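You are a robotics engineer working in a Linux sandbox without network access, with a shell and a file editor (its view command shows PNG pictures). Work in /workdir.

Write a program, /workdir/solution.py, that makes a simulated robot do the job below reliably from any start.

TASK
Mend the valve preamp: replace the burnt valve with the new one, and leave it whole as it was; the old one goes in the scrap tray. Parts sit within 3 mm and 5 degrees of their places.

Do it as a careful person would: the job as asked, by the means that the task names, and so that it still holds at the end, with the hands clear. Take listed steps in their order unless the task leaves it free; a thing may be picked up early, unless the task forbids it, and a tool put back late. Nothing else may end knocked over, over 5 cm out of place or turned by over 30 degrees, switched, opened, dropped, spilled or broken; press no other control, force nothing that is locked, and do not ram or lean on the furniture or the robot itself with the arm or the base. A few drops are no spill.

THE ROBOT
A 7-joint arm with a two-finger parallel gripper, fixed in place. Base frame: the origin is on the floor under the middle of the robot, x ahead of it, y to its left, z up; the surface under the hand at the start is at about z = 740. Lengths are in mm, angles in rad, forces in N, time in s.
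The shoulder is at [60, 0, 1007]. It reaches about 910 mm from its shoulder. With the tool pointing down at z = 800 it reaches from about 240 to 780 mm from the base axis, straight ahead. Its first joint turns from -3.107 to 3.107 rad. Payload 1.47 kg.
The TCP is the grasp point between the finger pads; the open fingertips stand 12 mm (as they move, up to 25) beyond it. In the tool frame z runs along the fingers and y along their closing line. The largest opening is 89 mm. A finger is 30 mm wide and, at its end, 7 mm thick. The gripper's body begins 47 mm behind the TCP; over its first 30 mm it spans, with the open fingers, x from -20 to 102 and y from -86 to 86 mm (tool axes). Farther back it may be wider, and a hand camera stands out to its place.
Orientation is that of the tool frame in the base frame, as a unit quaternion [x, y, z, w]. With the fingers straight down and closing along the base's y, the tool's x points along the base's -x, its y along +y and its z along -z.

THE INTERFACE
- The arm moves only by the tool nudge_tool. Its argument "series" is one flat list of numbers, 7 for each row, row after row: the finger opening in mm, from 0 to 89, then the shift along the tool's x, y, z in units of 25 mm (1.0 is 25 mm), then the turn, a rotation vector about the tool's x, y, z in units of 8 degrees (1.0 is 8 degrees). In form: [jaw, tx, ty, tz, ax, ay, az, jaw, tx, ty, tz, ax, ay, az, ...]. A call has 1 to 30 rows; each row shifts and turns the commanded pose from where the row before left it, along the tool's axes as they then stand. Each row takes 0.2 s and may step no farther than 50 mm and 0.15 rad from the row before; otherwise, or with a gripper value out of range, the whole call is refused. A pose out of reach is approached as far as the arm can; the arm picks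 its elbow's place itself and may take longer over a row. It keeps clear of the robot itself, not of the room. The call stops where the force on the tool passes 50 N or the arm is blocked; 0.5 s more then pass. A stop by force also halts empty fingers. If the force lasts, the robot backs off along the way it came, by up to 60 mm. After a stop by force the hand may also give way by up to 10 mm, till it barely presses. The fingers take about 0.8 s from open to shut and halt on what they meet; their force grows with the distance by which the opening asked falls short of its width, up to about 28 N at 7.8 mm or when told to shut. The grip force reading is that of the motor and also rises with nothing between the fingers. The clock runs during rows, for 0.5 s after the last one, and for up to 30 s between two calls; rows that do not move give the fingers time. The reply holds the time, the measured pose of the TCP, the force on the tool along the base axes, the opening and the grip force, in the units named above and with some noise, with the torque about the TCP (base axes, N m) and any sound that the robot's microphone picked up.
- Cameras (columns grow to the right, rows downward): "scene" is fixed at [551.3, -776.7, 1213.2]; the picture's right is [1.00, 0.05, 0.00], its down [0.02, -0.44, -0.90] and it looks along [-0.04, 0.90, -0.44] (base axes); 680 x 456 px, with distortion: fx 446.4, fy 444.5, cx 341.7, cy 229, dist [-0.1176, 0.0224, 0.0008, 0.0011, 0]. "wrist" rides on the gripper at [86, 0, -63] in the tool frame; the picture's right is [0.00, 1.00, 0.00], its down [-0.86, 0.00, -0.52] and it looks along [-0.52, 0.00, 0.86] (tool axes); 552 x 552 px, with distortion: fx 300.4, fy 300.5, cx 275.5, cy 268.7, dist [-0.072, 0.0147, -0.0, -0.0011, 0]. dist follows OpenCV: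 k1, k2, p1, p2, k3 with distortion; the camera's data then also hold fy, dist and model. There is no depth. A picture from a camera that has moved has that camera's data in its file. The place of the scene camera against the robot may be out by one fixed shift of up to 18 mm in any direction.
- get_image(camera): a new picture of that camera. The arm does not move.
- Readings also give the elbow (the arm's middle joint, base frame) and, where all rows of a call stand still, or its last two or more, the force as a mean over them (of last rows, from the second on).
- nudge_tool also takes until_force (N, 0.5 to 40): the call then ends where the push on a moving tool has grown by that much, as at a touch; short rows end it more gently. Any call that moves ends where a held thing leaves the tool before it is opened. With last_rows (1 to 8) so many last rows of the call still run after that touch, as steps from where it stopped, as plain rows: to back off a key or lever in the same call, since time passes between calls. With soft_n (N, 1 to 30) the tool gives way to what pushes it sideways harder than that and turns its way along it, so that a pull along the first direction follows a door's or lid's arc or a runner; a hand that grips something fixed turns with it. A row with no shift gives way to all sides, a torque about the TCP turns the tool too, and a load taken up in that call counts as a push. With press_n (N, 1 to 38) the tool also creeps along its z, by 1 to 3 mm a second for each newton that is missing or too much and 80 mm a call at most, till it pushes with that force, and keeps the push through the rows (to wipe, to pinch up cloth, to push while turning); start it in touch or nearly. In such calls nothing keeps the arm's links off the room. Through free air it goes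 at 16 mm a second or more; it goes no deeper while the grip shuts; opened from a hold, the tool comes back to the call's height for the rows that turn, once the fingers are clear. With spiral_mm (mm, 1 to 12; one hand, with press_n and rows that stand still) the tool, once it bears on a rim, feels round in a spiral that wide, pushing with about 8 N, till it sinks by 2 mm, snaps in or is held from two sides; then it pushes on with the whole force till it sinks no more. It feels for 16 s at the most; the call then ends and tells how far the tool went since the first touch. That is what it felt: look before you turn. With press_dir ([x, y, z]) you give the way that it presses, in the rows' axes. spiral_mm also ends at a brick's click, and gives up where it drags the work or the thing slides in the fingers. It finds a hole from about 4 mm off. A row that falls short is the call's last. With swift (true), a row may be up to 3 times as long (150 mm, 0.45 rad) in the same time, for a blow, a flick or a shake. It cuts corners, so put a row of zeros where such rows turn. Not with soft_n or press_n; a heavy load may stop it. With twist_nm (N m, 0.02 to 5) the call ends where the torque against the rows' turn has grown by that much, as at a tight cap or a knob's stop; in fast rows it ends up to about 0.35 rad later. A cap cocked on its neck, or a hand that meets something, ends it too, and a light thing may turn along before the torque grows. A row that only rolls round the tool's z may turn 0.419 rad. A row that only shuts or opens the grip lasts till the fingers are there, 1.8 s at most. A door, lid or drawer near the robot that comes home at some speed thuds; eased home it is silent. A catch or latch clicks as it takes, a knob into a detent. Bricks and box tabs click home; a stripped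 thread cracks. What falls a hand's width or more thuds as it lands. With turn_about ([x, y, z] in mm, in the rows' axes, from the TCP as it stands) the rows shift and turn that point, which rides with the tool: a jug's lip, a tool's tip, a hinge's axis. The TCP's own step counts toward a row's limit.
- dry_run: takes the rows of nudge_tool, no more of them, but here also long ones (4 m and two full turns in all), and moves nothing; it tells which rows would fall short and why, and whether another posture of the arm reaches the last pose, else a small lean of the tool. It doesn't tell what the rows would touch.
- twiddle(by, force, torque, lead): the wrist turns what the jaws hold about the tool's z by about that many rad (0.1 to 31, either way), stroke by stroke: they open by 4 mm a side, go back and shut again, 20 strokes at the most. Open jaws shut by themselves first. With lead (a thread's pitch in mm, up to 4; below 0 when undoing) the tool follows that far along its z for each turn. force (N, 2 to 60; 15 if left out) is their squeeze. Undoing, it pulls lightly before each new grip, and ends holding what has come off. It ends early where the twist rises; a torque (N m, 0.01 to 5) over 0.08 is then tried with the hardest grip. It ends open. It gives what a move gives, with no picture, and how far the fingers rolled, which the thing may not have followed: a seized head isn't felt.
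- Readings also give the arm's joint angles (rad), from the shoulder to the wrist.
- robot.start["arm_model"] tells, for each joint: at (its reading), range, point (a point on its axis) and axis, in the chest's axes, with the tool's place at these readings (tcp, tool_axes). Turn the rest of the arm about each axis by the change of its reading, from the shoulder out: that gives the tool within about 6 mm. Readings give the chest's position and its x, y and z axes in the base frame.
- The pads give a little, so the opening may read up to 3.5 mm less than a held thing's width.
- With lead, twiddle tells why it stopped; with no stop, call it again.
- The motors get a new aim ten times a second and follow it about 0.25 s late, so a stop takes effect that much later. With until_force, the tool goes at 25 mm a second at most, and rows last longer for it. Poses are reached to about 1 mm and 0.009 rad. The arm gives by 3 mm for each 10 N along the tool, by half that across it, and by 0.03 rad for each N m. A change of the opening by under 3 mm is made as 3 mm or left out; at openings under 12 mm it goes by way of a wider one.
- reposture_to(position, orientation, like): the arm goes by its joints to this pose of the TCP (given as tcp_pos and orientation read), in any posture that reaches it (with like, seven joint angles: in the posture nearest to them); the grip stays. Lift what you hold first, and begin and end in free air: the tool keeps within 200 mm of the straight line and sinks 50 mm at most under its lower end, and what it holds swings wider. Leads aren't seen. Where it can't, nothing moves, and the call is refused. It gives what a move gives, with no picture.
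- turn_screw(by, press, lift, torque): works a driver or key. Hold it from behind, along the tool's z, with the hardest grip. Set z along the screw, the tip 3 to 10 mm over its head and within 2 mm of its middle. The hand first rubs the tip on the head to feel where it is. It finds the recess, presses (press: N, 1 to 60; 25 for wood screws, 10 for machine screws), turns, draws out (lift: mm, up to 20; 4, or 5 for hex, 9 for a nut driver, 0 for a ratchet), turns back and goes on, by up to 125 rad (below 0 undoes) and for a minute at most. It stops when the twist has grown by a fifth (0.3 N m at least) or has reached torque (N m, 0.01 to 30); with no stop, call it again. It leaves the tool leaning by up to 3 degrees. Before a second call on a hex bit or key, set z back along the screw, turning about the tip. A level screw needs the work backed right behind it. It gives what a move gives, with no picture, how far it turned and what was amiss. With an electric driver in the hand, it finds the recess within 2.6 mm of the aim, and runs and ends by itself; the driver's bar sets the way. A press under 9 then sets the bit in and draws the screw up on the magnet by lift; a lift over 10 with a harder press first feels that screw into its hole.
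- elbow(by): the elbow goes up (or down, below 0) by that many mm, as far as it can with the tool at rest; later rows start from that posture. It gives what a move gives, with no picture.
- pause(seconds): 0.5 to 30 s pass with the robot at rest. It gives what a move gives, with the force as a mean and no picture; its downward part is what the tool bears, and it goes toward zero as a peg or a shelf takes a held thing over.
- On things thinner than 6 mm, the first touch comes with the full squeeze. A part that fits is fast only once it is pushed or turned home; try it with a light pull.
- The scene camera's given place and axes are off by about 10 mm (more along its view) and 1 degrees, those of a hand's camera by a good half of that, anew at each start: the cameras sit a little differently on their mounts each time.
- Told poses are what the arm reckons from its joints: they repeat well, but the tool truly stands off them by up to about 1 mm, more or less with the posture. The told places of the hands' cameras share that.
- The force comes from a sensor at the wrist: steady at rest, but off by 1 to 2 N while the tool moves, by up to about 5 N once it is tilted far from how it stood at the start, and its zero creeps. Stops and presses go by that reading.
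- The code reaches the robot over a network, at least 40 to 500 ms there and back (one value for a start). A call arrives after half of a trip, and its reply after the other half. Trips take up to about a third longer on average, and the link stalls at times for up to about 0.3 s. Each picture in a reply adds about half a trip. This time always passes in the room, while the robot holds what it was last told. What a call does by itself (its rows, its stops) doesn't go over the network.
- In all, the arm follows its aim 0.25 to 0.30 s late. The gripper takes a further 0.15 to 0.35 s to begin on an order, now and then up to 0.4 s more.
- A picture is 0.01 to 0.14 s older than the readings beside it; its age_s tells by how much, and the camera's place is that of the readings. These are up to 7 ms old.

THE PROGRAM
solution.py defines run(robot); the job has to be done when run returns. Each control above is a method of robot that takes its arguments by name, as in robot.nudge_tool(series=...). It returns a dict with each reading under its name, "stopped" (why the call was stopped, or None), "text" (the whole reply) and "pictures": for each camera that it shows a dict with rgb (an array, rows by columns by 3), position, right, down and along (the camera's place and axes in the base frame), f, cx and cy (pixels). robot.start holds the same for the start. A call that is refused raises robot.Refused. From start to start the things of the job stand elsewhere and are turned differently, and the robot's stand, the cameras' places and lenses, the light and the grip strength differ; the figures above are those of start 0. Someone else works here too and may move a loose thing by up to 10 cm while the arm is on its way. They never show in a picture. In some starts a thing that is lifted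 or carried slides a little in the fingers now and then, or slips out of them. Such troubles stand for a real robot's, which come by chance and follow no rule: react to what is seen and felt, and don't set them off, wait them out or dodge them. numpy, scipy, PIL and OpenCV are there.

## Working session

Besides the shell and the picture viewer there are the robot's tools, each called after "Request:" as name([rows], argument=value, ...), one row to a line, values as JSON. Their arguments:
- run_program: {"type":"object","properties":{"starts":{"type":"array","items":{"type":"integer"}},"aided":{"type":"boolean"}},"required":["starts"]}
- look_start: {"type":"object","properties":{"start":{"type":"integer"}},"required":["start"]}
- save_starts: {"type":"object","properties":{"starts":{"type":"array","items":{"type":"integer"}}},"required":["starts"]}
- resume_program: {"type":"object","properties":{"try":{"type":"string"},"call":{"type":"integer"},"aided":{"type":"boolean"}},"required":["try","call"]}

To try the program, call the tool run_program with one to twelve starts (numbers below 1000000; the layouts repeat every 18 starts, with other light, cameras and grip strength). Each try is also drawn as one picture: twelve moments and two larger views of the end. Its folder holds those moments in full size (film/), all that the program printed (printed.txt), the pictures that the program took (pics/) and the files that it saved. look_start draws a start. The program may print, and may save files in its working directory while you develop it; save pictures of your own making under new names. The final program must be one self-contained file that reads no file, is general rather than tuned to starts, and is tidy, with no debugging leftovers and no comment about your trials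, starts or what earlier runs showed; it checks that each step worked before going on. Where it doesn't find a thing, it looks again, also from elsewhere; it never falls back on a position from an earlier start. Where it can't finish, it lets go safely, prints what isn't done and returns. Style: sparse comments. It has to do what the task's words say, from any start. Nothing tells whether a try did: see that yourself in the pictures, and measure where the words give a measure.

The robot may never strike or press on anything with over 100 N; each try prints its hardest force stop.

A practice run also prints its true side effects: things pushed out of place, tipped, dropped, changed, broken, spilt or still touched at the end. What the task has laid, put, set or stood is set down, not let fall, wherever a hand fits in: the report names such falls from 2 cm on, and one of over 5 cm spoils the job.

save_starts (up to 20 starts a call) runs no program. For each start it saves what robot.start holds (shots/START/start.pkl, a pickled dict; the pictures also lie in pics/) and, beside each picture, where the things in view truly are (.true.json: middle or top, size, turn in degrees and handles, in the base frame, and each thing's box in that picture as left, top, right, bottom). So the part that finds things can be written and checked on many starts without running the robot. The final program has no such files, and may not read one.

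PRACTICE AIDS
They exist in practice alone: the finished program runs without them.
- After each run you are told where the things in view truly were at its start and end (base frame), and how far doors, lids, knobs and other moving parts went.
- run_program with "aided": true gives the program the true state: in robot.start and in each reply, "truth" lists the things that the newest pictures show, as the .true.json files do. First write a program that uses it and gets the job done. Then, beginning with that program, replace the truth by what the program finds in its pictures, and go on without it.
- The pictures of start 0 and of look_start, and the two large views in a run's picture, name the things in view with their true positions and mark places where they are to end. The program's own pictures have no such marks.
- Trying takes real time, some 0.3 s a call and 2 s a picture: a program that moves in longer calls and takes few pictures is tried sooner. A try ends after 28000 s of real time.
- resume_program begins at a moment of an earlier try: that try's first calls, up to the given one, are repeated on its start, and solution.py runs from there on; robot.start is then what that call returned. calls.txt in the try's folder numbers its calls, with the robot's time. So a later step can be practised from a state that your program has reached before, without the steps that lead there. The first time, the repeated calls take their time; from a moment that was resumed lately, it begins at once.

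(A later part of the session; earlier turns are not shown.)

```bash
cd /workdir; cat dev/p3_view.py dev/p4_fit.py
```

```text
# ---------------------------------------------------------------- pictures

def nudged(T, step):
    """T after a shift and a turn along its own axes."""
    return T @ pose(step[:3], turn(step[3:]))


class View:
    """One picture with its camera. The mount is the correction of the camera's told place."""

    def __init__(self, picture, tool=None, opening=89.0):
        self.rgb = np.asarray(picture["rgb"], np.float32)
        axes = np.array([picture["right"], picture["down"], picture["along"]]).T
        self.told = pose(picture["position"], turn(turn_of(axes)))
        self.mount = np.zeros(6)
        self.focal = np.array([picture["f"], picture.get("fy", picture["f"])])
        self.middle = np.array([picture["cx"], picture["cy"]])
        self.dist = np.array(picture.get("dist", np.zeros(5)), float)
        self.tool, self.opening = tool, opening
        self.size = np.array(self.rgb.shape[1::-1])
        self.smooth = cv2.GaussianBlur(self.rgb, (0, 0), 0.7)

    @property
    def camera(self):
        return nudged(self.told, self.mount)

    @property
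    def eye(self):
        return self.camera[:3, 3]

    def pixels(self, points, camera=None):
        p = carry(inverse(self.camera if camera is None else camera), points)
        depth = np.maximum(p[..., 2], 1e-3)
        x, y = np.clip(p[..., 0] / depth, -1.6, 1.6), np.clip(p[..., 1] / depth, -1.6, 1.6)
        k1, k2, p1, p2, k3 = self.dist
        r2 = x * x + y * y
        k = 1 + r2 * (k1 + r2 * (k2 + r2 * k3))
        bent = np.stack([x * k + 2 * p1 * x * y + p2 * (r2 + 2 * x * x),
                         y * k + p1 * (r2 + 2 * y * y) + 2 * p2 * x * y], -1)
        return bent * self.focal + self.middle

    def sample(self, image, pixels):
        flat = pixels.reshape(-1, 2).astype(np.float32)
        padded = np.zeros((-(-len(flat) // 1024) * 1024, 2), np.float32)
        padded[:len(flat)] = flat
        values = cv2.remap(image, padded.reshape(-1, 1024, 2), None, cv2.INTER_LINEAR, borderMode=cv2.BORDER_REPLICATE)
        return values.reshape((-1,) + image.shape[2:])[:len(flat)].reshape(pixels.shape[:-1] + image.shape[2:])

    def shows(self, points, things, margin=2.0):
        """Which points lie in the picture, hidden neither by the hand nor by the things."""
        uv = self.pixels(points)
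        seen = ((uv > 3) & (uv < self.size - 4)).all(1)
        groups = [(T, COVER[name], margin) for name, T in things.items()]
        if self.tool is not None:
            groups.append((self.tool, finger_solids(self.opening) + PALM[:1], margin))
        for T, solids, grow in groups:
            back = inverse(T)
            eye, local = carry(back, self.eye), carry(back, points[seen])
            hidden = np.zeros(len(local), bool)
            for solid in solids:
                hidden |= solid.hides(eye, local, grow)
            seen[seen] = ~hidden
        return seen


# ---------------------------------------------------------------- fitting outlines

# How the colour changes across an edge, from outside to inside.
ANY = np.zeros(3)
LIGHT = np.array([1.0, 1.0, 1.0]) / 3
DARK = -LIGHT
YELLOW = np.array([0.4, 0.6, -1.0]) * 0.7
BLACK = np.array([-1.2, -0.2, 0.7])


def edge(points, along, inward, cue, weight):
    """Rows of point, tangent, way to the inside, cue and weight."""
    n = len(points)
    return np.hstack([points] + [np.broadcast_to(v, (n, 3)) for v in (along, inward, cue)] + [np.full((n, 1), weight)])


def rim(width, depth, z, cue, x=0.0, y=0.0, weight=1.0, n=12, inward=None):
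    sides = []
    for k in range(4):
        out, along = rz(k * np.pi / 2)[:, :2].T
        half, length = (width / 2, depth) if k % 2 == 0 else (depth / 2, width)
        points = [x, y, z] + half * out + np.outer(np.linspace(-0.42, 0.42, n) * length, along)
        sides.append(edge(points, along, -out if inward is None else inward, cue, weight))
    return np.vstack(sides)


def ring(diameter, z, cue, x=0.0, y=0.0, weight=1.0, n=32, inward=None):
    a = np.linspace(0, 2 * np.pi, n, endpoint=False)
    out = np.c_[np.cos(a), np.sin(a), 0 * a]
    return edge([x, y, z] + out * diameter / 2, np.cross(UP, out), -out if inward is None else inward, cue, weight)


def flanks(eye, diameter, z0, z1, cue, weight=1.0, n=8):
    """Where the sight lines graze a cylinder."""
    off = np.arccos(min(1, diameter / 2 / (np.hypot(*eye[:2]) + 1e-6)))
    sides = [rz(heading(eye) + side * off)[:, 0] for side in (-1, 1)]
    return np.vstack([edge(out * diameter / 2 + np.outer(np.linspace(z0, z1, n), UP), UP, -out, cue, weight)
                      for out in sides])


def dome(eye, diameter, top, cue):
    """Where the sight lines graze the round end of a cylinder."""
    middle = (top - diameter / 2) * UP
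    sight, sine = unit(eye - middle), diameter / 2 / np.linalg.norm(eye - middle)
    out = turn(np.outer(np.linspace(-1.3, 1.3, 20), sight)) @ unit(UP - sight * sight[2] + 1e-9)
    return edge(middle + (out * np.sqrt(1 - sine ** 2) + sight * sine) * diameter / 2, np.cross(sight, out), -out, cue, 1)


def shoulder(eye, diameter, z, radius, cue):
    """Where the sight lines graze the rounded upper edge of a cylinder."""
    rows = ring(diameter - 2 * radius, z - radius, cue)
    out, sight = -rows[:, 6:9], eye - rows[:, :3]
    slope = np.arctan2(-(out * sight).sum(1), sight[:, 2])[:, None]
    rows[:, :3] += radius * (out * np.cos(slope) + UP * np.sin(slope))
    return rows[(slope[:, 0] > -0.1) & (slope[:, 0] < 1.5)]


def cage_outline(eye):
    roof, foot = rim(80.6, 80.6, 100, DARK), rim(81.2, 81.2, 0.6, DARK, weight=0.7, inward=UP)
    facing = ((eye - roof[:, :3]) * roof[:, 6:9]).sum(1) < 0
    roof[facing, 2] = 97.8
    corners = sorted((rz(k * np.pi / 2) @ [39.6, 39.6, 0] for k in range(4)),
                     key=lambda corner: wrap(heading(corner - eye) - heading(-eye)))
    posts = [edge(corner + np.outer(np.linspace(12, 90, 10), UP), UP, -corner, DARK, 0.7) for corner in corners[::3]]
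    return np.vstack([roof, foot[facing], *posts, shoulder(eye, 26, 122, 2.5, YELLOW),
                      ring(25.8, 108.7, YELLOW, weight=0.5, inward=UP)])


def valve_outline(eye):
    base = np.vstack([ring(31.7, 0, BLACK, n=40, inward=UP), flanks(eye, 31.7, 2, 19, BLACK)])
    base[base[:, 1] < -15, 9:12] = ANY
    cap = ring(29, 51.1, ANY, weight=0.7)
    return np.vstack([base, ring(31.8, 20.3, ANY, weight=0.6), flanks(eye, 29, 26, 50, DARK, 0.4),
                      cap[cap[:, 6:9] @ unit(eye * [1, 1, 0]) < -0.3], dome(eye, 29.4, 68.2, ANY)])


OUTLINES = {
    "preamp": lambda eye: np.vstack([rim(239.6, 149.3, 53, ANY, 50, 12.1, 0.3, 20),
                                     ring(27.6, 90, LIGHT, 110, -30, 0.5)]),
    "plate": lambda eye: rim(71, 71, 56.9, LIGHT, n=16),
    "socket": lambda eye: np.vstack([ring(35.9, 75.3, ANY), ring(20.4, 75.3, DARK)]),
    "cage": cage_outline,
    "can": lambda eye: np.vstack([ring(41, 87, LIGHT, n=40), ring(13.5, 87, DARK, n=20),
                                  flanks(eye, 41, 4, 80, ANY, 0.3), ring(41, 0, ANY, weight=0.3, inward=UP)]),
    "old valve": valve_outline,
    "new valve": valve_outline,
    "holder": lambda eye: np.vstack([rim(70.3, 70.3, 22.5, LIGHT), rim(21.4, 21.4, 22.5, DARK, n=4)]),
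    "tray": lambda eye: rim(140, 100, 24.5, YELLOW),
    "leaflet": lambda eye: np.vstack(
        [edge(np.linspace([-200, 1, 3], [200, 1, 3], 30), [1, 0, 0], LEAN, LIGHT, 1)]
        + [edge([x, 0, 0] + np.outer(np.arange(10, 200, 12), LEAN), LEAN, [-x, 0, 0], LIGHT, 1) for x in (-210, 210)]),
}
LEAN = unit([0, 134, 265])
OWNER = {"plate": "preamp", "socket": "preamp"}


def trace(view, rows, T, reach):
    """Look across each edge point for the edge. Returns the place found, the way across and the trust."""
    points = carry(T, rows[:, :3])
    uv = view.pixels(points)
    along = unit(view.pixels(points + 0.2 * rows[:, 3:6] @ T[:3, :3].T) - uv + 1e-9)
    inward = view.pixels(points + 0.2 * rows[:, 6:9] @ T[:3, :3].T) - uv
    across = along[:, ::-1] * [1, -1]
    across *= np.where((across * inward).sum(1) < 0, -1, 1)[:, None]
    t = np.arange(-reach - 1, reach + 1.1, 0.5)
    probes = uv[:, None, None] + t[:, None, None] * across[:, None, None] + np.array([-1.5, 0, 1.5])[:, None] * along[:, None, None]
    profile = view.sample(view.smooth, probes).mean(2)
    level = ndimage.uniform_filter1d(profile, 13, axis=1, mode="nearest")[:, 1:-1]
    slope = profile[:, 2:] - profile[:, :-2]
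    cue = rows[:, None, 9:12]

    def strength(change):
        return np.where(cue.any(2), (change * cue).sum(2), np.linalg.norm(change, axis=2) / 1.7)

    s = strength(slope / (level + 12))
    peaks = (s[:, 1:-1] >= s[:, :-2]) & (s[:, 1:-1] > s[:, 2:]) & (s[:, 1:-1] > 0.012)
    trust = np.where(peaks, s[:, 1:-1] / (np.abs(s[:, 1:-1]) + 0.06), 0)
    k = (trust * np.exp(-(t[2:-2] / reach) ** 2)).argmax(1)
    i = np.arange(len(k))
    sharp = strength(slope / (level[i, k + 1][:, None] + 12))
    k2 = np.clip(k + np.argmax([sharp[i, k + d] for d in range(3)], 0), 1, sharp.shape[1] - 2)
    a, b, c = (sharp[i, k2 + d] for d in (-1, 0, 1))
    offset = t[1:-1][k2] + 0.5 * np.clip((a - c) / np.minimum(2 * (a - 2 * b + c), -1e-6), -1, 1)
    return uv + offset[:, None] * across, across, trust[i, k]


def visible_outline(view, name, T, things):
    rows = OUTLINES[name](carry(inverse(T), view.eye))
    points = carry(T, rows[:, :3])
    seen = view.shows(points, without(things, name, OWNER.get(name, name)))
    eye = carry(inverse(T), view.eye)
    for solid in OWN_COVER[OWNER.get(name, name)]:
        seen &= ~solid.hides(eye, rows[:, :3], -0.35)
    return rows[seen]


def fit(parts, views, things, frame, slack, reaches=(10, 7, 5, 3, 2.5, 2), mount_slack=0.0):
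    """Move the parts as one body, within the slack along the frame's axes, till their outlines match the views.

    Returns the motion and the share of the outline that was found. With mount_slack the views' mount is fitted too.
    """
    slack = np.r_[slack, np.broadcast_to(mount_slack, 6)]
    free = np.flatnonzero(slack)
    x = np.zeros(12)
    mounts = [view.mount for view in views]

    def motion(x):
        return nudged(frame, x[:6]) @ inverse(frame)

    share = 0.0
    for reach in reaches:
        moved = {name: motion(x) @ T for name, T in parts.items()}
        around = {**things, **{name: T for name, T in moved.items() if name in SOLIDS}}
        found = []
        for view, mount in zip(views, mounts):
            view.mount = mount + x[6:]
            for name, T in moved.items():
                rows = visible_outline(view, name, T, around)
                if len(rows):
                    found.append((view, mount, carry(parts[name], rows[:, :3]), *trace(view, rows, T, reach), rows[:, 12]))
        if sum(len(f[2]) for f in found) < 10:
            return np.eye(4), 0.0

        def misses(x):
            M = motion(x)
            return np.concatenate([((view.pixels(carry(M, points), nudged(view.told, mount + x[6:])) - uv) * across).sum(1)
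                                   for view, mount, points, uv, across, _, _ in found])

        trust, weight = (np.concatenate([f[k] for f in found]) for k in (5, 6))
        r = misses(x)
        J = np.array([misses(x + 1e-3 * slack * (np.arange(12) == k)) - r for k in free]).T / 1e-3
        step = np.zeros(len(free))
        for scale in reach * np.array([1, 0.6, 0.4, 0.3, 0.3]):
            w = trust * weight / (1 + ((r + J @ step) / scale) ** 2) ** 2 / (0.5 + scale) ** 2
            step = -np.linalg.solve(J.T @ (J * w[:, None]) + np.eye(len(free)), J.T @ (w * r) + x[free] / slack[free])
        x[free] += step * slack[free]
        share = np.average(np.minimum(trust / 0.45, 1) * (np.abs(r + J @ step) < 1.3), weights=weight)
    for view, mount in zip(views, mounts):
        view.mount = mount + x[6:]
    return motion(x), share


FLAT = [10, 10, 0, 0, 0, 0.15]


def stripe_angle(view, T, things):
    """By how much a valve's white stripe is turned from where its pose has it, and how sure that is."""
    eye = carry(inverse(T), view.eye)
    angles = heading(eye) + rad(np.arange(-80, 80.1, 0.5))
    out = 16.9 * np.c_[np.cos(angles), np.sin(angles), 0 * angles]
    points = carry(T, out[:, None] + np.outer(np.arange(4, 17), UP))
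    seen = view.shows(points.reshape(-1, 3), things).reshape(points.shape[:2]).mean(1) > 0.8
    seen &= (out @ eye > 16.9 ** 2)
    light = np.percentile(view.sample(view.smooth, view.pixels(points)).min(2), 40, axis=1)
    inside = ndimage.uniform_filter1d(light, 15)
    beside = np.maximum(np.roll(inside, 27), np.roll(inside, -27))
    contrast = np.log((inside + 6) / (beside + 6)) * ndimage.minimum_filter1d(seen, 61, mode="constant")
    k = contrast.argmax()
    near = slice(max(k - 24, 0), k + 25)
    lit = ramp(light[near], beside[k], 0.3 * beside[k] + 0.7 * inside[k] + 1e-3) + 1e-9
    return wrap(np.average(angles[near], weights=lit) + np.pi / 2), contrast[k]
```

```bash
cd /workdir; cat dev/p4b_find.py
```

```text
# ---------------------------------------------------------------- finding things

def free_pixels(view, things, grow=5):
    """Mask of the picture without the hand and the things."""
    mask = np.ones(view.rgb.shape[:2], np.uint8)
    groups = [(T, SOLIDS[name]) for name, T in things.items()]
    if view.tool is not None:
        groups.append((view.tool, finger_solids(view.opening) + PALM[:1]))
    for T, solids in groups:
        for solid in solids:
            points = carry(T, solid.skin(max(8, solid.half.max() / 6)))
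            points = points[(points - view.eye) @ view.camera[:3, 2] > 10]
            if len(points):
                cv2.fillConvexPoly(mask, cv2.convexHull(view.pixels(points).astype(np.int32)), 0)
    return cv2.erode(mask, np.ones((2 * grow + 1,) * 2, np.uint8)).astype(np.float32)


def colours(view):
    """Lightness, warmth (red over blue) and pinkness (the lack of green) of each pixel."""
    r, g, b = np.log(view.smooth + 6).transpose(2, 0, 1)
    return (r + g + b) / 3, r - b, r + b - 2 * g


def wood_pink(views):
    """The table's pinkness: the commonest in these pictures."""
    values = np.concatenate([cv2.blur(colours(view)[2], (7, 7))[free_pixels(view, {}) > 0] for view in views])
    counts, bounds = np.histogram(values, 160, (-0.4, 0.4))
    return bounds[ndimage.gaussian_filter1d(counts.astype(float), 3).argmax()]


def cues(view, wood, things):
    """Maps, from 0 to 1, of how each pixel differs from the table around it."""
    light, warm, pink = colours(view)
    pink = pink - wood
    red, yellow = ramp(pink, 0.2, 0.4), ramp(-pink, 0.33, 0.55)
    soft = cv2.GaussianBlur(light, (0, 0), 1.2)
    rough = cv2.blur(np.hypot(*np.gradient(soft)), (5, 5))
    table = ramp(np.abs(cv2.blur(pink, (7, 7))), 0.12, 0.06) * ramp(rough, 0.055, 0.03)
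    free = free_pixels(view, things)
    plain = table * free + 1e-4
    plain *= ramp(warm - np.average(warm, weights=plain), -0.25, -0.1) + 1e-4
    width = int(np.clip(120 * view.focal[0] / (view.eye[2] - TABLE), 60, 400))

    def blur(image):
        return cv2.blur(cv2.blur(image, (width, width)), (width, width))

    light, warm = (image - blur(image * plain) / blur(plain) for image in (light, warm))
    grey, dark = ramp(-warm, 0.08, 0.2) * (1 - red), ramp(-light, 0.25, 0.6)
    maps = dict(red=red, yellow=yellow, grey=grey, dark=dark, table=table * ramp(-warm, 0.25, 0.15),
                tan=ramp(light, 0.15, 0.4) * (1 - grey) * (1 - yellow), pale=grey * (1 - dark),
                rough=ramp(rough, 0.025, 0.07), plain=1 - np.maximum(red, yellow))
    return {name: image.astype(np.float32) for name, image in maps.items()}, free


def patch(cue, z, width, depth, x=0.0, y=0.0, band=None, wanted=True):
    return cue, z, np.array([width, depth]) / 2, np.array([x, y]), band, wanted


def around(cue, z, width, depth, band, x=0.0, y=0.0):
    return patch(cue, z, width + 2 * band, depth + 2 * band, x, y, band, False)


# A thing's pose against the place on the floor where it lies, and the looks and poses in which it can rest.
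LYING = {"cage": pose([-50, 0, 40.5], ry(np.pi / 2) @ rz(np.pi)), "can": pose([-43.5, 0, 20.5], ry(np.pi / 2) @ rz(np.pi))}
LYING["old valve"] = LYING["new valve"] = pose([-26, 0, 16.4], ry(rad(91.7)) @ rz(np.pi))
RESTS = {name: [("valve", T)] if "valve" in name else [(name, pose()), ("lying " + name, T)] for name, T in LYING.items()}
# For each look: the grid's pitch, its symmetry, and what shows at which height.
LOOKS = {
    "preamp": (6, 1, [patch("red", 54, 232, 142, 50, 12, band=22), around("red", 40, 256, 166, 24, 50, 12),
                      patch("red", 54, 30, 130, 62, 12), patch("grey", 104, 44, 54, 120, 37),
                      patch("grey", 91, 16, 16, 110, -30)]),
    "cage": (3, 4, [patch("yellow", 122, 15, 15), patch("grey", 101, 72, 72, band=16),
                    around("yellow", 122, 40, 40, 12), around("grey", 101, 90, 90, 10)]),
    "can": (2, 4, [patch("pale", 86, 30, 30, band=6), patch("dark", 86, 8, 8), around("pale", 86, 46, 46, 8)]),
    "valve": (3, 2, [patch("grey", 18, 60, 16), patch("rough", 18, 70, 28), around("grey", 15, 84, 40, 10),
                     patch("table", 5, 124, 80, band=12)]),
    "lying can": (3, 2, [patch("grey", 38, 76, 14), patch("table", 20, 80, 34, wanted=False), around("grey", 20, 100, 56, 12)]),
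    "lying cage": (4, 1, [patch("yellow", 46, 10, 18, 65), patch("grey", 60, 90, 70), around("grey", 40, 160, 130, 12)]),
    "holder": (3, 4, [patch("tan", 22, 62, 62, band=12), patch("tan", 22, 14, 14, wanted=False),
                      around("tan", 22, 80, 80, 14)]),
    "tray": (4, 2, [patch("yellow", 15, 130, 90), around("yellow", 15, 156, 116, 16)]),
    "leaflet": (6, 1, [patch("red", 64, 116, 30, 134, 32), patch("red", 58, 100, 12, 0, 29),
                       patch("plain", 12, 400, 10, 0, 6), patch("plain", 118, 400, 10, 0, 60),
                       patch("table", 0, 400, 30, 0, -35), patch("pale", 14, 400, 10, 0, 7)]),
}


class Chart:
    """The views' cue maps, laid out on a level grid."""

    def __init__(self, views, wood, things, centre, radius, pitch):
        self.views, self.maps = views, [cues(view, wood, things) for view in views]
        line = np.arange(-radius, radius + 1, pitch)
        self.grid = np.stack(np.meshgrid(centre[0] + line, centre[1] + line), -1)

    def layer(self, cue, z, unseen=0.25):
        total, count = unseen * 1e-3, 1e-3
        for view, (maps, free) in zip(self.views, self.maps):
            uv = view.pixels(np.dstack([self.grid, np.full(self.grid.shape[:2], z)]))
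            seen = view.sample(free, uv) * ((uv > 0) & (uv < view.size - 1)).all(2)
            total, count = total + seen * view.sample(maps[cue], uv), count + seen
        return (total / count).astype(np.float32)


def candidates(look, views, wood, things, centre, radius, floor=TABLE, count=4):
    """The best places on a level floor for a look, with their scores."""
    pitch, symmetry, patches = LOOKS[look]
    extent = max(np.linalg.norm(half + np.abs(at)) for _, _, half, at, _, _ in patches)
    chart = Chart(views, wood, things, centre, radius + extent, pitch)
    layers = [chart.layer(cue, floor + z) for cue, z, *_ in patches]
    line = np.arange(-int(extent / pitch) - 1, int(extent / pitch) + 2) * pitch
    offsets = np.stack(np.meshgrid(line, line), -1)
    yaws = np.arange(0, 2 * np.pi / symmetry, min(rad(15), 2 * pitch / extent))
    scores = np.ones((len(yaws),) + layers[0].shape, np.float32)
    for score, yaw in zip(scores, yaws):
        for layer, (_, _, half, at, band, wanted) in zip(layers, patches):
            depth = (half - np.abs(offsets @ rz(yaw)[:2, :2] - at)).min(2)
            kernel = ramp(depth, -pitch / 2, pitch / 2) * (ramp(band - depth, -pitch / 2, pitch / 2) if band else 1)
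            mean = cv2.filter2D(layer, -1, (kernel / kernel.sum()).astype(np.float32))
            score *= 0.05 + 0.95 * (mean if wanted else 1 - mean)
    scores *= np.linalg.norm(chart.grid - centre[:2], axis=2) < radius
    found = []
    for _ in range(count):
        k, i, j = np.unravel_index(scores.argmax(), scores.shape)
        found.append((scores[k, i, j] ** (1 / len(patches)), pose([*chart.grid[i, j], floor], rz(yaws[k]))))
        alike = np.abs(wrap(yaws - yaws[k], 2 * np.pi / symmetry)) < 0.8
        scores[alike] *= np.linalg.norm(chart.grid - chart.grid[i, j], axis=2) > extent / 2
    return found


def table_map(views, wood, things):
    """Grid of places, and how far each lies inside the bare table top. Only there do the views' grains coincide."""
    pitch = 4
    chart = Chart(views, wood, things, np.array([60.0, 0.0]), 900, pitch)
    points = np.dstack([chart.grid, np.full(chart.grid.shape[:2], TABLE)])
    grains = []
    for view, (_, free) in zip(views, chart.maps):
        uv = view.pixels(points)
        seen = (view.sample(free, uv) > 0.99) & ((uv > 2) & (uv < view.size - 3)).all(2)
        seen = (seen & (((points - view.eye) ** 2).sum(2) < 2000 * (view.eye[2] - TABLE))).astype(np.float32)
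        light = np.log(view.sample(cv2.GaussianBlur(view.smooth, (0, 0), 1), uv).mean(2) + 6) * seen
        fine, coarse = (cv2.GaussianBlur(light, (0, 0), s) / (cv2.GaussianBlur(seen, (0, 0), s) + 1e-4) for s in (0.75, 3))
        grains.append((np.clip(fine - coarse, -0.05, 0.05), seen))
    alike, unlike, count = 0, 0, 1e-6
    for (a, seen_a), (b, seen_b) in combinations(grains, 2):
        both = seen_a * seen_b
        ab, aa, bb, share = (cv2.blur(image * both, (15, 15)) for image in (a * b, a * a, b * b, 1))
        weight = both * (share > 0.5)
        alike += weight * ab / np.sqrt(np.abs(aa * bb) + 1e-12)
        unlike += weight * np.sqrt(np.abs(aa + bb - 2 * ab) / (share + 1e-6))
        count += weight
    under = gap(points + 2 * UP, without(things, "leaflet"), table=False)
    sure = ndimage.distance_transform_edt((alike > 0.25 * count) & (unlike < 0.02 * count) | (under < 50)) * pitch > 20
    labels, _ = ndimage.label(sure)
    sure = np.isin(labels, np.setdiff1d(labels[under < 0], 0)) | (gap(points + 2 * UP, things, table=False) < 0)
    inside = np.zeros(sure.shape, np.uint8)
    cv2.fillConvexPoly(inside, cv2.convexHull(cv2.findNonZero(sure.astype(np.uint8))), 1)
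    return points[::2, ::2], (ndimage.distance_transform_edt(inside) * pitch)[::2, ::2]


def agree(views, wood, P):
    """The hand camera's mount and the preamp's pose that suit all views of the closed preamp, and how well."""
    loose = np.array([6, 6, 9, 0.015, 0.015, 0.015])
    knob = (SEAT["cage"] + 122) * UP
    sightings = []
    for view in views:
        view.mount = np.zeros(6)
        if view.shows(carry(P, [knob]), {}, 8)[0]:
            (score, T), = candidates("cage", [view], wood, {}, P[:2, 3], 50, TABLE + SEAT["cage"], 1)
            if score > 0.6:
                sightings.append((view, view.pixels(carry(T, 122 * UP))))

    def misses(x):
        place = carry(P, knob) + [*x[6:], 0]
        return np.concatenate([(view.pixels(place, nudged(view.told, x[:6] * loose)) - uv) / 3 for view, uv in sightings]
                              + [x[:6] / 2, x[6:] / 30])

    x = optimize.least_squares(misses, np.zeros(8), loss="soft_l1").x
    rng = np.random.default_rng(0)
    for attempt in range(12):
        for view in views:
            view.mount = (x[:6] + rng.normal(size=6) * 0.05 * attempt) * loose
        T = shifted(P, [*x[6:], 0])
        for names, reaches in ((["cage"], (14, 10, 6, 4)), (["cage", "preamp"], (8, 5, 3, 2, 2))):
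            things = {"preamp": T, "cage": shifted(T, SEAT["cage"] * UP)}
            motion, share = fit({name: things[name] for name in names}, views, things, T, FLAT, reaches, loose)
            T = motion @ T
        if share > 0.7:
            break
    return share, views[0].mount, T
```

```bash
cd /workdir; cat dev/p1_kin.py dev/p5_arm.py
```

```text
# ---------------------------------------------------------------- kinematics

class Kinematics:
    def __init__(self, start):
        model = start["arm_model"]
        chest = pose(start["chest position"], np.array(start["chest axes"]).T)
        self.at = np.array(model["at"])
        self.low, self.high = np.array(model["range"]).T
        self.points = carry(chest, model["point"])
        self.axes = unit(np.array(model["axis"]) @ chest[:3, :3].T)
        self.tool = chest @ pose(model["tcp"], turn(turn_of(np.array(model["tool_axes"]).T)))
        self.shoulder = self.points[1]

    def forward(self, q):
        """Tool poses, joint points and joint axes for rows of joint angles."""
        n = len(q)
        R, t = np.tile(np.eye(3), (n, 1, 1)), np.zeros((n, 3))
        points, axes = np.empty((n, 7, 3)), np.empty((n, 7, 3))
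        for j in range(7):
            points[:, j], axes[:, j] = R @ self.points[j] + t, R @ self.axes[j]
            R = R @ turn(np.outer(q[:, j] - self.at[j], self.axes[j]))
            t = points[:, j] - R @ self.points[j]
        T = np.tile(np.eye(4), (n, 1, 1))
        T[:, :3, :3], T[:, :3, 3] = R, t
        return T @ self.tool, points, axes

    def solve(self, targets, seeds=None):
        """Elbow-up postures for tool poses, and how awkward each is (inf: out of reach)."""
        targets = np.asarray(targets)
        n = len(targets)
        if seeds is None:
            wrist = targets[:, :3, 3] - 240 * targets[:, :3, 2] - self.shoulder
            q = np.tile([0.0, 0.1, 0.0, 1.7, 0.0, 1.3, 0.0], (n, 1))
            q[:, 0] = heading(wrist.T)
        else:
            q = np.array(np.broadcast_to(seeds, (n, 7)))
        for i in range(30):
            T, points, axes = self.forward(q)
            error = np.hstack([(targets[:, :3, 3] - T[:, :3, 3]) / 300,
                               turn_of(targets[:, :3, :3] @ T[:, :3, :3].transpose(0, 2, 1))])
            if i == 0 and seeds is None:
                local = T[:, :3, :3].transpose(0, 2, 1) @ targets[:, :3, :3]
                q[:, 6] = np.arctan2(local[:, 1, 0] - local[:, 0, 1], local[:, 0, 0] + local[:, 1, 1])
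                continue
            J = np.concatenate([np.cross(axes, T[:, None, :3, 3] - points) / 300, axes], 2)
            J[:, 2] = 0
            normal = J @ J.transpose(0, 2, 1) + np.eye(7) * 2e-3
            step = np.linalg.solve(normal, J @ error[..., None])[..., 0]
            q += step / np.maximum(1, np.abs(step).max(1, keepdims=True) / 0.5)
            q[:, :6] = np.clip(q[:, :6], self.low[:6], self.high[:6])
            q[:, 6] = wrap(q[:, 6])
        room = np.minimum(q - self.low, self.high - q).min(1)
        stretch = np.linalg.norm(points[:, 5] - self.shoulder, axis=1)
        cost = (np.maximum(0, 0.7 - room) * 3 + np.maximum(0, stretch - 640) / 40
                + np.maximum(0, 0.6 - np.abs(q[:, 5])) * 3 + np.maximum(0, np.abs(q[:, 4]) - 1.0))
        cost[(np.linalg.norm(error, axis=1) > 4e-3) | (room < 0.15)] = np.inf
        return q, cost


# ---------------------------------------------------------------- the arm

class Arm:
    def __init__(self, robot):
        self.robot = robot
        self.kin = Kinematics(robot.start)
        self.things = {}
        self.held = None
        self.in_hand = self.as_taken = None
        self.mount = np.zeros(6)
        self.sounds = ""
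        self.note(robot.start)
        self.aim = self.tool.copy()
        self.jaw = 89.0
        picture = robot.start["pictures"]["wrist"]
        self.told_lens = inverse(self.tool) @ View(picture).told

    @property
    def lens(self):
        return nudged(self.told_lens, self.mount)

    def note(self, reply):
        self.reply = reply
        self.tool = pose(reply["tcp_pos"], Rotation.from_quat(reply["orientation"]).as_matrix())
        self.joints = np.array(reply["joint angles"])
        self.width = reply["width"]
        self.force = np.array(reply["force"])
        self.sounds += str(reply.get("heard") or "")
        if reply["stopped"]:
            self.aim = self.tool.copy()
        return reply["stopped"]

    def picture(self, camera="wrist"):
        """A picture, taken once the arm has come to rest."""
        self.note(self.robot.pause(seconds=0.5))
        picture = self.robot.get_image(camera=camera)["pictures"][camera]
        if camera != "wrist":
            return View(picture)
        view = View(picture, self.tool, self.width)
        view.told[:3, 3] = carry(self.tool, self.told_lens[:3, 3])
        view.mount = self.mount
        return view

    def line(self, goal, step=35.0, **options):
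        """Move straight to a pose. Returns why it stopped, if it did."""
        shift, spin = goal[:3, 3] - self.aim[:3, 3], turn_of(self.aim[:3, :3].T @ goal[:3, :3])
        n = int(max(1, np.ceil(np.linalg.norm(shift) / step), np.ceil(np.linalg.norm(spin) / 0.1)))
        rows = [[self.jaw, *((self.aim[:3, :3] @ turn(spin * i / n)).T @ shift / n / 25), *(spin / n / rad(8))]
                for i in range(n)]
        self.aim = goal.copy()
        for i in range(0, n, 30):
            stopped = self.note(self.robot.nudge_tool(series=np.ravel(rows[i:i + 30]).tolist(), **options))
            if stopped:
                return stopped
        return None

    def settle(self, goal, within=0.4):
        """Move to a pose in free air and take out the arm's own error."""
        self.line(goal, 20)
        for _ in range(4):
            if apart(self.tool, goal) < within:
                break
            self.line(pose(self.aim[:3, 3] + 0.8 * (goal[:3, 3] - self.tool[:3, 3]), goal[:3, :3]))

    def grip(self, opening):
        self.jaw = float(opening)
        self.note(self.robot.nudge_tool(series=[self.jaw, 0, 0, 0, 0, 0, 0]))

    def clearance(self, q, opening, things, load=None):
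        """Least gap of the fingers, and of the rest of the arm with its load, at each posture."""
        T, joints, _ = self.kin.forward(np.asarray(q))
        fingers = np.vstack([s.skin(15) for s in finger_solids(opening)])
        body = PALM_POINTS if load is None else np.vstack([PALM_POINTS, load])
        along = np.linspace(0, 1, 7)[:, None]
        links = np.concatenate([joints[:, a, None] * (1 - along) + joints[:, b, None] * along
                                for a, b in ((1, 3), (3, 5))], 1)
        rest = np.minimum(gap(spread(T, body), things).min(1), gap(links, things).min(1) - 75)
        return gap(spread(T, fingers), things).min(1), rest

    def load(self):
        return carry(self.in_hand, SKIN[self.held]) if self.held else None

    def route(self, goal, q):
        """Heights by which to rise before and to come down after the sweep of the joints."""
        opening = max(self.width, self.jaw)
        ends = self.clearance([self.joints, q], opening, self.things, self.load())
        need = np.minimum(np.minimum(*ends) - 3, 30)
        rises = [0, 40, 80, 130, 190, 260]
        starts = [shifted(self.aim, h * UP) for h in rises]
        goals = [shifted(goal, h * UP) for h in rises]
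        qa, ca = self.kin.solve(starts, self.joints)
        qb, cb = self.kin.solve(goals, q)
        qa[0], ca[0] = self.joints, 0
        s = np.linspace(0, 1, 25)[:, None]
        wanted = np.interp(s[:, 0], [0, 0.25, 0.75, 1], [need[0], 30, 30, need[1]])
        if apart(self.aim, goal) < 100:
            wanted = np.minimum(wanted, need.max())
        best = None
        for i, j in sorted(np.ndindex(6, 6), key=sum):
            if np.isfinite(ca[i] + cb[j]):
                gaps = np.minimum(*self.clearance(qa[i] * (1 - s) + qb[j] * s, opening, self.things, self.load()))
                spare = (gaps - wanted).min()
                if spare >= 0:
                    return starts[i], goals[j], qb[j]
                if gaps.min() > min(8, need.min()) and (best is None or spare > best[0]):
                    best = spare, starts[i], goals[j], qb[j]
        if best is None:
            raise NoWay("no free way for the arm")
        return best[1:]

    def travel(self, goal, q=None):
        if q is None:
            (q,), (cost,) = self.kin.solve([goal])
            if not np.isfinite(cost):
                raise NoWay("a place is out of reach")
        start, end, q_end = self.route(goal, q)
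        if apart(start, self.aim) > 1:
            self.expect(self.line(start))
        q_start = self.joints.copy()
        legs = int(np.ceil(np.abs(q_end - q_start)[:6].max() / 1.1 + 1e-6))
        for k in range(1, legs + 1):
            like = q_start + (q_end - q_start) * k / legs
            self.sweep(end if k == legs else self.kin.forward(like[None])[0][0], like)
        if apart(end, goal) > 1:
            self.expect(self.line(goal))

    def sweep(self, goal, like):
        try:
            reply = self.robot.reposture_to(position=goal[:3, 3].tolist(), like=like.tolist(),
                                            orientation=Rotation.from_matrix(goal[:3, :3]).as_quat().tolist())
        except self.robot.Refused:
            for T in self.kin.forward(np.linspace(self.joints, like, 5)[1:-1])[0]:
                self.expect(self.line(T))
            self.expect(self.line(goal))
        else:
            self.aim = goal.copy()
            self.expect(self.note(reply))

    def check_load(self):
        if self.held and self.width < WIDTH[self.held] - 6:
            raise Trouble(f"the {self.held} has left the hand")

    def expect(self, stopped):
        self.check_load()
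        if stopped:
            raise Trouble("the arm was stopped: " + stopped)

    def viewpoint(self, target, azimuth, pitch, distance):
        """Tool pose for the camera to look at a point along an azimuth, pitched under the horizon."""
        along = self.lens[:3, 2]
        R = rz(azimuth) @ ry(pitch - np.arctan2(along[2], -along[0])) @ DOWN
        return pose(target - distance * R @ along - R @ self.lens[:3, 3], R)

    def look(self, target, distance, pitches=(90, 75, 60, 45), azimuth=None, sector=np.pi, things=None, aim=0.0):
        """Take the handiest free view of a point, from within a sector of azimuths if given."""
        target = np.asarray(target, float)
        azimuths = (azimuth or 0.0) + np.linspace(-sector, sector, 2 * int(sector / 0.27) + 3)
        options = [(a, k, extra) for a in azimuths for k in range(len(pitches)) for extra in (0, 50, 110)]
        poses = np.array([self.viewpoint(target, a, rad(pitches[k]), distance + extra) for a, k, extra in options])
        q, cost = self.kin.solve(poses)
        cost += [0.5 * k + extra / 40 + aim * abs(a - azimuths.mean()) for a, k, extra in options]
        cost += 0.15 * np.abs(q - self.joints).max(1)
        blockers = self.things if things is None else things
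        around = target + np.array([[0, 0, 0], [30, 0, 0], [-30, 0, 0], [0, 30, 0], [0, -30, 0]])
        best = None
        for i in np.argsort(cost):
            if not np.isfinite(cost[i]) or (best and cost[i] > best[0]):
                break
            if np.min(self.clearance(q[i:i + 1], max(self.width, self.jaw), self.things, self.load())) < 25:
                continue
            eye = (poses[i] @ self.lens)[:3, 3]
            hidden = np.zeros(len(around), bool)
            for name, T in blockers.items():
                for solid in SOLIDS[name]:
                    hidden |= solid.hides(carry(inverse(T), eye), carry(inverse(T), around))
            if best is None or cost[i] + 2 * hidden.sum() < best[0]:
                best = cost[i] + 2 * hidden.sum(), i
        if best is None:
            raise NoWay("no free place to look from")
        self.travel(poses[best[1]], q[best[1]])
        return self.picture()
```

```bash
cd /workdir; sed -n 1,360p dev/p6_job.py
```

```text
# ---------------------------------------------------------------- grasps

SPINS = rad(np.arange(0, 360, 15))
OPENING = {"cage": 50.0, "can": 62.0, "old valve": 46.0, "new valve": 46.0}
# Tilts of the hand from a thing's axis, with their costs. Held aslant, it can both lie and stand.
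STEEP = [(0, 0), (12, 0.7), (24, 1.3), (36, 2), (46, 2.6), (-12, 2.5)]
ASLANT = [(45, 0), (35, 0.8), (52, 0.5), (62, 1), (72, 1.6)]
ACROSS = [(90, 0), (-90, 0), (70, 0.2), (-70, 0.2), (110, 0.5), (-110, 0.5), (50, 0.3), (130, 0.8)]
MOST_STEPS, MOST_TROUBLES = 50, 14
# Heights over its seat at which a part may catch on the way down.
CATCHES = {"cage": (92, 6), "can": (81, 35, 15), "old valve": (PINS,), "new valve": (PINS,)}


def hold(name, tilt, spin, depth=15.0, slide=0.0):
    """Tool pose in a thing's frame, tilted from its axis, with a corner of the pads that deep past the axis."""
    R = ry(tilt) @ rx(np.pi)
    side, steep = (1 if tilt >= 0 else -1), abs(tilt) <= np.pi / 2
    corner = R @ [-15 * side * (1 if steep else -1), 0, 24.5]
    rise = max(30 * np.sin(abs(tilt)), 0 if name == "cage" else 9) if steep else 5
    along = {"cage": 104.5, "can": 42}.get(name, 22) + rise + slide
    return pose(rotation=rz(spin)) @ pose([-side * depth, 0, along] - corner, R)


def standing_holds(name, tilts, depth=15.0):
    return [(hold(name, rad(tilt), spin, depth), cost) for tilt, cost in tilts for spin in SPINS]


def lying_holds(name, tilts, rolls=(0, 12, -12), slides=(0,)):
    return [(hold(name, rad(tilt), rad(roll) + np.pi * (tilt < 0), 12.5 - 0.33 * abs(roll), slide),
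             cost + abs(roll) / 12 + abs(slide) / 12) for tilt, cost in tilts for roll in rolls for slide in slides]


def laid(name, ground, grasp, roll=0.0):
    """Pose of a thing that lies at a place with the hand above it."""
    return ground @ LYING[name] @ pose(rotation=rz(roll - heading(-grasp[:3, 2])))


def centred(in_hand, name):
    """The pads bring a round thing's axis into the plane between them."""
    middle = carry(in_hand, (HEIGHT[name] - 22) * UP) * [1, 0, 1]
    axis = in_hand[:3, 2]
    R = turn(np.cross(axis, unit(axis * [1, 0, 1]))) @ in_hand[:3, :3]
    return pose(middle - (HEIGHT[name] - 22) * R[:, 2], R)


# ---------------------------------------------------------------- keeping track of things

class Watcher:
    """Knows where the things are, and looks for them when it does not."""

    def __init__(self, robot):
        self.arm = Arm(robot)
        self.things = self.arm.things
        self.at = {"cage": "preamp", "can": "preamp", "old valve": "preamp", "new valve": "table"}
        self.fast = {"cage", "can", "old valve"}
        self.stripe_known = False
        self.wood = 0.0
        self.table = None

    def bearing(self, place):
        return heading(place - self.arm.kin.shoulder)

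    def seat(self, name):
        return shifted(self.things["preamp"], SEAT[name] * UP)

    def middle(self, name):
        return carry(self.things[name], (HEIGHT[name] / 2 - 8 * ("valve" in name)) * UP)

    def upright(self, name):
        return name in self.things and self.things[name][2, 2] > 0.8

    def move_with(self, name, T):
        """Note a thing's new place, and that of what rests on it."""
        motion = T @ inverse(self.things[name])
        for other in self.things:
            if other == name or self.at.get(other) == name:
                self.things[other] = motion @ self.things[other]

    def scenery(self, name):
        """What may hide a thing, the load of the hand included."""
        things = without(self.things, name)
        if self.arm.held not in (None, name):
            things[self.arm.held] = self.arm.tool @ self.arm.in_hand
        return things

    def floor_at(self, place):
        """What bears a thing at a place, and the height of its top."""
        for name, top in FLOORS.items():
            if SOLIDS[name][0].distance(carry(inverse(self.things[name]), [*place[:2], TABLE + 2])) < 0:
                return name, TABLE + top
        return "table", TABLE

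    def look_down(self, azimuth, reach):
        target = [*(self.arm.kin.shoulder + reach * rz(azimuth)[:, 0])[:2], TABLE]
        return self.arm.look(target, 470, (90, 78), azimuth + np.pi, 0.3)

    def look_over(self, azimuths):
        return [self.look_down(a, 600 if k % 2 else 510) for k, a in enumerate(azimuths) if abs(a) < 2]

    def look_round(self, place, distance, things):
        views = [self.arm.look(place, distance, (80, 68, 56, 44, 32), things=things)]
        first = heading(views[0].camera[:3, 2])
        for offset in (2.1, -2.1):
            with suppress(NoWay):
                views.append(self.arm.look(place, distance, (62, 74, 50, 38), first + offset, 1.5, things, 1.0))
        return views

    def survey(self, offset):
        """Find all the things, the table's edges and the true place of the hand camera."""
        arm, front = self.arm, np.array([300.0, 0.0])
        self.things.clear()
        scene = arm.picture("scene")
        (_, guess), = candidates("preamp", [scene], wood_pink([scene]), {}, front, 750, count=1)
        views = self.look_over(offset + (self.bearing(guess[:3, 3]) + np.linspace(-1.35, 1.35, 7) if not offset
                                         else np.linspace(-1.8, 1.8, 9)))
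        self.wood = wood_pink(views)
        for _, P in candidates("preamp", views, self.wood, {}, front, 700):
            if candidates("cage", views, self.wood, {}, P[:2, 3], 25, TABLE + SEAT["cage"])[0][0] > 0.7:
                break
        else:
            raise Trouble("the preamp is not in sight")
        self.things["preamp"] = P
        self.things.update({name: self.seat(name) for name in self.fast})
        near_views = self.calibrate(views, offset)
        for name, least in (("leaflet", 0.35), ("tray", 0.7), ("holder", 0.75)):
            self.things[name] = self.find_fixture(name, least, views)
        self.table = table_map(views + near_views, self.wood, self.things)
        self.hunt("new valve", views)

    def calibrate(self, far_views, offset):
        arm, P = self.arm, self.things["preamp"]
        views = []
        for spin in (2.1, 0, -2.1):
            arm.travel(pose(P[:3, 3] + 240 * UP, rz(self.bearing(P[:3, 3]) + np.pi + spin + offset) @ DOWN))
            views.append(arm.picture())
        share, arm.mount, P = agree(far_views + views, self.wood, P)
        self.move_with("preamp", P)
        if share < 0.7:
            raise Trouble("the views of the preamp do not agree")
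        return views

    def search(self, name, views, centre, radius):
        """The likeliest place on the table for a thing: the score of its colours, the share of its outline, its pose."""
        hiding = without(self.scenery(name), *(other for other, where in self.at.items() if where == name))
        found = []
        for score, T in candidates(name, views, self.wood, hiding, centre, radius):
            motion, share = fit({name: T}, views, self.scenery(name), T, FLAT)
            found.append((score, share, motion @ T))
        return max(found, key=lambda f: f[0] ** 2 * (0.3 + f[1]))

    def find_fixture(self, name, least, views):
        centre = self.things["preamp"][:3, 3]
        for offset in (None, 0.3, -0.3, 0.9, -0.9):
            if offset:
                views.append(self.look_down(self.bearing(centre) + offset, 720))
            score, share, T = self.search(name, views, centre[:2], 750)
            if score > 0.55 and share > least:
                return T
        raise Trouble(f"the {name} is not in sight")

    def relocate(self, name):
        """Look for the preamp, the holder or the tray near where it was."""
        was = self.things[name]
        others = without(self.things, name, *(other for other, where in self.at.items() if where == name))
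        azimuth, sector = None, np.pi
        for extra in (0, 60, 120):
            view = self.arm.look(was[:3, 3] + FLOORS[name] * UP, (380 if name == "preamp" else 290) + extra,
                                 azimuth=azimuth, sector=sector, things=others)
            score, share, T = self.search(name, [view], was[:2, 3], 130 + extra)
            if score > 0.55 and share > 0.55:
                self.move_with(name, turned_like(T, was, LOOKS[name][1]))
                return
            azimuth, sector = heading(view.camera[:3, 2]) + np.pi, 2.0
        raise Trouble(f"the {name} is not in sight")

    def likely_rests(self, name, views, centre, radius):
        """Poses in which the colours of the views let a loose thing rest."""
        starts = [self.seat(name)] + [shifted(self.things["holder"], FLOORS["holder"] * UP)] * ("valve" in name)
        for where in ("table", "preamp", "tray"):
            hiding = without(self.scenery(name), where)
            if where == "preamp":
                hiding["fittings"] = self.things[where]
            if where == "table" or np.linalg.norm(self.things[where][:2, 3] - centre) < radius + 150:
                for look, rest in RESTS[name]:
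                    found = candidates(look, views, self.wood, hiding, centre, radius, TABLE + FLOORS.get(where, 0), 6)
                    starts += [ground @ pose(rotation=rz(spin)) @ rest for _, ground in found for spin in (0, np.pi)
                               if self.floor_at(ground[:3, 3])[0] == where]
        return starts

    def all_rests(self, name, centre):
        """Poses on a grid in which a thing stands, lies, or leans on another."""
        line = np.arange(-98, 99, 14)
        places = [centre + step for step in product(line, line) if np.hypot(*step) < 100]
        grounds = np.array([[pose([*place, self.floor_at(place)[1]], rz(spin)) for spin in SPINS[::2]] for place in places])
        rests = []
        for tilt in (0, 25, 45, 65, 90, 115, 135, 155):
            R = ry(rad(tilt)) @ rz(np.pi)
            rest = pose([-HEIGHT[name] / 2 * R[0, 2], 0, -(SKIN[name] @ R[2]).min()], R)
            poses = grounds[:, :None if tilt else 3].reshape(-1, 4, 4) @ rest
            gaps = gap(spread(poses, SKIN[name]), self.scenery(name), table=False).min(1)
            rests += list(poses[(gaps > -9) & (gaps < (7 if tilt % 90 else np.inf))])
        return rests

    def best_rest(self, name, views, starts, play=1.0):
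        """The pose, from near one of the starts, whose outline the views show best."""
        things = self.scenery(name)

        def match(T, views, reaches):
            frame = pose(carry(T, HEIGHT[name] / 2 * UP))
            motion, share = fit({name: T}, views, things, frame, [8, 8, 2.5 * play, 0.04 * play, 0.04 * play, 0.15], reaches)
            hidden = np.mean([view.shows(carry(motion @ T, SKIN[name]), things).mean() for view in views]) < 0.3
            return share * (not hidden), motion @ T

        if len(starts) > 80:
            starts = [T for _, T in sorted((match(T, views, (11, 5)) for T in starts), key=lambda m: -m[0])[:80]]
        return max((match(T, views, (12, 9, 6, 4, 3, 2, 2)) for T in starts), key=lambda m: m[0])

    def inspect(self, name, place, distance=240, thorough=False):
        """Look from three sides for a loose thing near a place. False if it is not there."""
        views = self.look_round([*place[:2], self.floor_at(place)[1] + 20], distance, without(self.things, name))
        share, T = self.best_rest(name, views, self.likely_rests(name, views, place[:2], 0.65 * distance))
        if share < 0.62 and thorough:
            share, T = self.best_rest(name, views, [T] + self.all_rests(name, place[:2]), 3)
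        if share < 0.55:
            return False
        if T[2, 2] > 0.8 and name in self.things:
            T = turned_like(T, self.things[name], 4 if name == "cage" else 360)
        self.things[name] = T
        self.at[name] = self.floor_at(self.middle(name))[0]
        return True

    def hunt(self, name, views=None):
        """Look all over the table for a loose thing."""
        centre = self.things["preamp"][:3, 3]
        for offset in (0, 0.22):
            views = views or self.look_over(self.bearing(centre) + offset + np.linspace(-1.35, 1.35, 7))
            found = [f for look, _ in RESTS[name] for f in candidates(look, views, self.wood, self.scenery(name), centre[:2], 750)]
            tried = []
            for _, ground in sorted(found, key=lambda f: -f[0]):
                if len(tried) < 4 and all(apart(ground, T) > 80 for T in tried):
                    tried.append(ground)
                    with suppress(NoWay):
                        if self.inspect(name, ground[:3, 3]):
                            return
            views = None
        raise Lost(f"the {name} is not in sight")

    def locate(self, name):
        """Look afresh for a thing and for what bears it."""
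        if self.at[name] in self.things:
            self.relocate(self.at[name])
        if name not in self.fast:
            self.stripe_known = False
            if not self.inspect(name, self.middle(name), 240 if "valve" in name else 300, thorough=True):
                self.hunt(name)

    def confirm(self, name, view):
        """Refine the place of a thing in a near view. False if it is not there."""
        T = self.things[name]
        parts, frame = {name: T}, pose(self.middle(name)) if name in HEIGHT else T
        if name == "preamp":
            inside = [other for other, where in self.at.items() if where == "preamp"]
            parts.update({} if "cage" in inside else {"plate": T} if inside else {"plate": T, "socket": T})
            parts.update({other: self.things[other] for other in ("cage", "can") if other in self.fast})
            if "cage" in parts:
                parts.pop("can", None)
        tried = []
        for shift in [np.zeros(3)] + [4 * rz(k * np.pi / 3)[:, 0] for k in range(6)]:
            motion, share = fit({part: shifted(P, shift) for part, P in parts.items()}, [view], self.scenery(name),
                                shifted(frame, shift), [3, 3, 2.5 if tried else 0.7, 0, 0, 0.04],
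                                (7, 5, 3, 2.5, 2) if tried else (12, 8, 5, 3, 2.5, 2))
            tried.append((motion @ pose(shift), share - 0.06 * bool(tried)))
            if share > 0.8:
                break
        motion, share = max(tried, key=lambda t: t[1])
        if share < 0.45 or apart(motion @ frame, frame) > 8:
            return False
        self.move_with(name, motion @ T)
        return True

    def follow(self, view, gauged=False):
        """See how the load sits in the hand. It may have slid outward or, more seldom, tipped between the pads.

        The height of a gauged load is kept.
        """
        arm, name = self.arm, self.arm.held
        pads, now = view.tool @ pose([0, 0, 10]), view.tool @ arm.in_hand
        taken = inverse(pads) @ view.tool @ arm.as_taken
        frame = pose(pads[:3, 3], rz(heading(pads[:3, 1]) - np.pi / 2)) if gauged else pads

        def match(start, play):
            if gauged:
                start = shifted(start, (now[2, 3] - start[2, 3]) * UP)
            slack = [play, 0.6, 0.3 if gauged else play, 0.003, 0.008 * play ** 2, 0.04 if name == "cage" else 0.003]
            motion, share = fit({name: start}, [view], {}, frame, slack, (9, 6, 4, 3, 2, 2))
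            x, _, z = (inverse(pads) @ motion @ start @ inverse(taken))[:3, 3]
            doubt = 0.008 * (np.hypot(x, z) + max(0, abs(x) - z)) + 0.12 * np.log(play)
            return share - doubt, share, motion @ start

        slides = [(x, z) for x in range(-12, 13, 4) for z in range(-4, 21, 4) if abs(x) <= z + 8 and np.hypot(x, z) < 21]
        spins = (0, 0.1, -0.1, 0.22, -0.22) if name == "cage" else (0,)
        near = [pose([x, 0, z]) @ taken @ pose(rotation=rz(spin)) for x, z in slides for spin in spins if abs(x) < 5 or not spin]
        tipped = [pose([x, 0, z], ry(tip)) @ taken for x, z in slides[::2] for tip in np.linspace(-0.6, 0.6, 10)]
        best = max(match(now, 1), match(pads @ taken, 1), key=lambda m: m[0])
        for enough, starts, play in ((0.82, near, 1.7), (0.5, tipped, 3)):
            if best[0] < enough:
                best = max([best] + [match(pads @ start, play) for start in starts], key=lambda m: m[0])
        arm.in_hand = inverse(view.tool) @ best[2]

    def read_stripe(self):
        """Look at the standing new valve from several sides till its stripe is seen."""
        name = "new valve"
        for azimuth in (0, 1.2, -1.2, 2.4, -2.4):
            T = self.things[name]
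            try:
                view = self.arm.look(T[:3, 3] + 22 * UP, 150, (48, 58, 38), heading(T[:3, 1]) + azimuth, 0.55,
                                     without(self.things, name), 1.5)
            except NoWay:
                continue
            if not (self.confirm(self.at[name], view) and self.confirm(name, view)):
                raise Trouble("the new valve is not where it was")
            angle, contrast = stripe_angle(view, self.things[name], self.scenery(name))
            if contrast > 0.45:
                self.things[name] = self.things[name] @ pose(rotation=rz(angle))
                self.stripe_known = True
                return


# ---------------------------------------------------------------- moving things

class Handler(Watcher):
    """Plans grasps, and takes things from place to place."""

    def spots(self, room, name, count=8):
        """Bare places on the table within easy reach, away from the things and from the ways to them."""
        shoulder, P = self.arm.kin.shoulder, self.things["preamp"]
        points, inside = self.table
        grid = points[..., :2]
        clear = gap(points + 15 * UP, without(self.things, name), table=False)
        reach = np.linalg.norm(grid - shoulder[:2], axis=2)
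        cost = (np.linalg.norm(grid - P[:2, 3], axis=2) / 300 + ramp(clear, room + 110, room) * 2
                + ramp(inside, room + 80, room - 10) * 1.5 + np.maximum(0, reach - 560) / 45 + ramp(reach, 380, 280) * 3)
        for place in (self.things["holder"][:2, 3], self.things["tray"][:2, 3]):
            cost += 2.5 * ramp(np.linalg.norm(place - grid - 90 * unit(place - shoulder[:2]), axis=2), 260, 120)
        cost[(inside < room - 10) | (clear < room + 10)] = np.inf
        found = []
        while len(found) < count and np.isfinite(cost.min()):
            k = np.unravel_index(cost.argmin(), cost.shape)
            found.append((points[k], cost[k]))
            cost[np.linalg.norm(grid - grid[k], axis=2) < 60] = np.inf
        if not found:
            raise NoWay(f"there is no room for the {name}")
        return found

    def rate(self, poses, name, things, lift):
        """How awkward it is to work at each of these tool poses and to rise from there."""
        unique, back = np.unique(np.round(poses, 5) + 0.0, axis=0, return_inverse=True)
        q, cost = self.arm.kin.solve(unique)
        for height in (0, 0.4 * lift, lift):
            ok = np.flatnonzero(np.isfinite(cost))
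```

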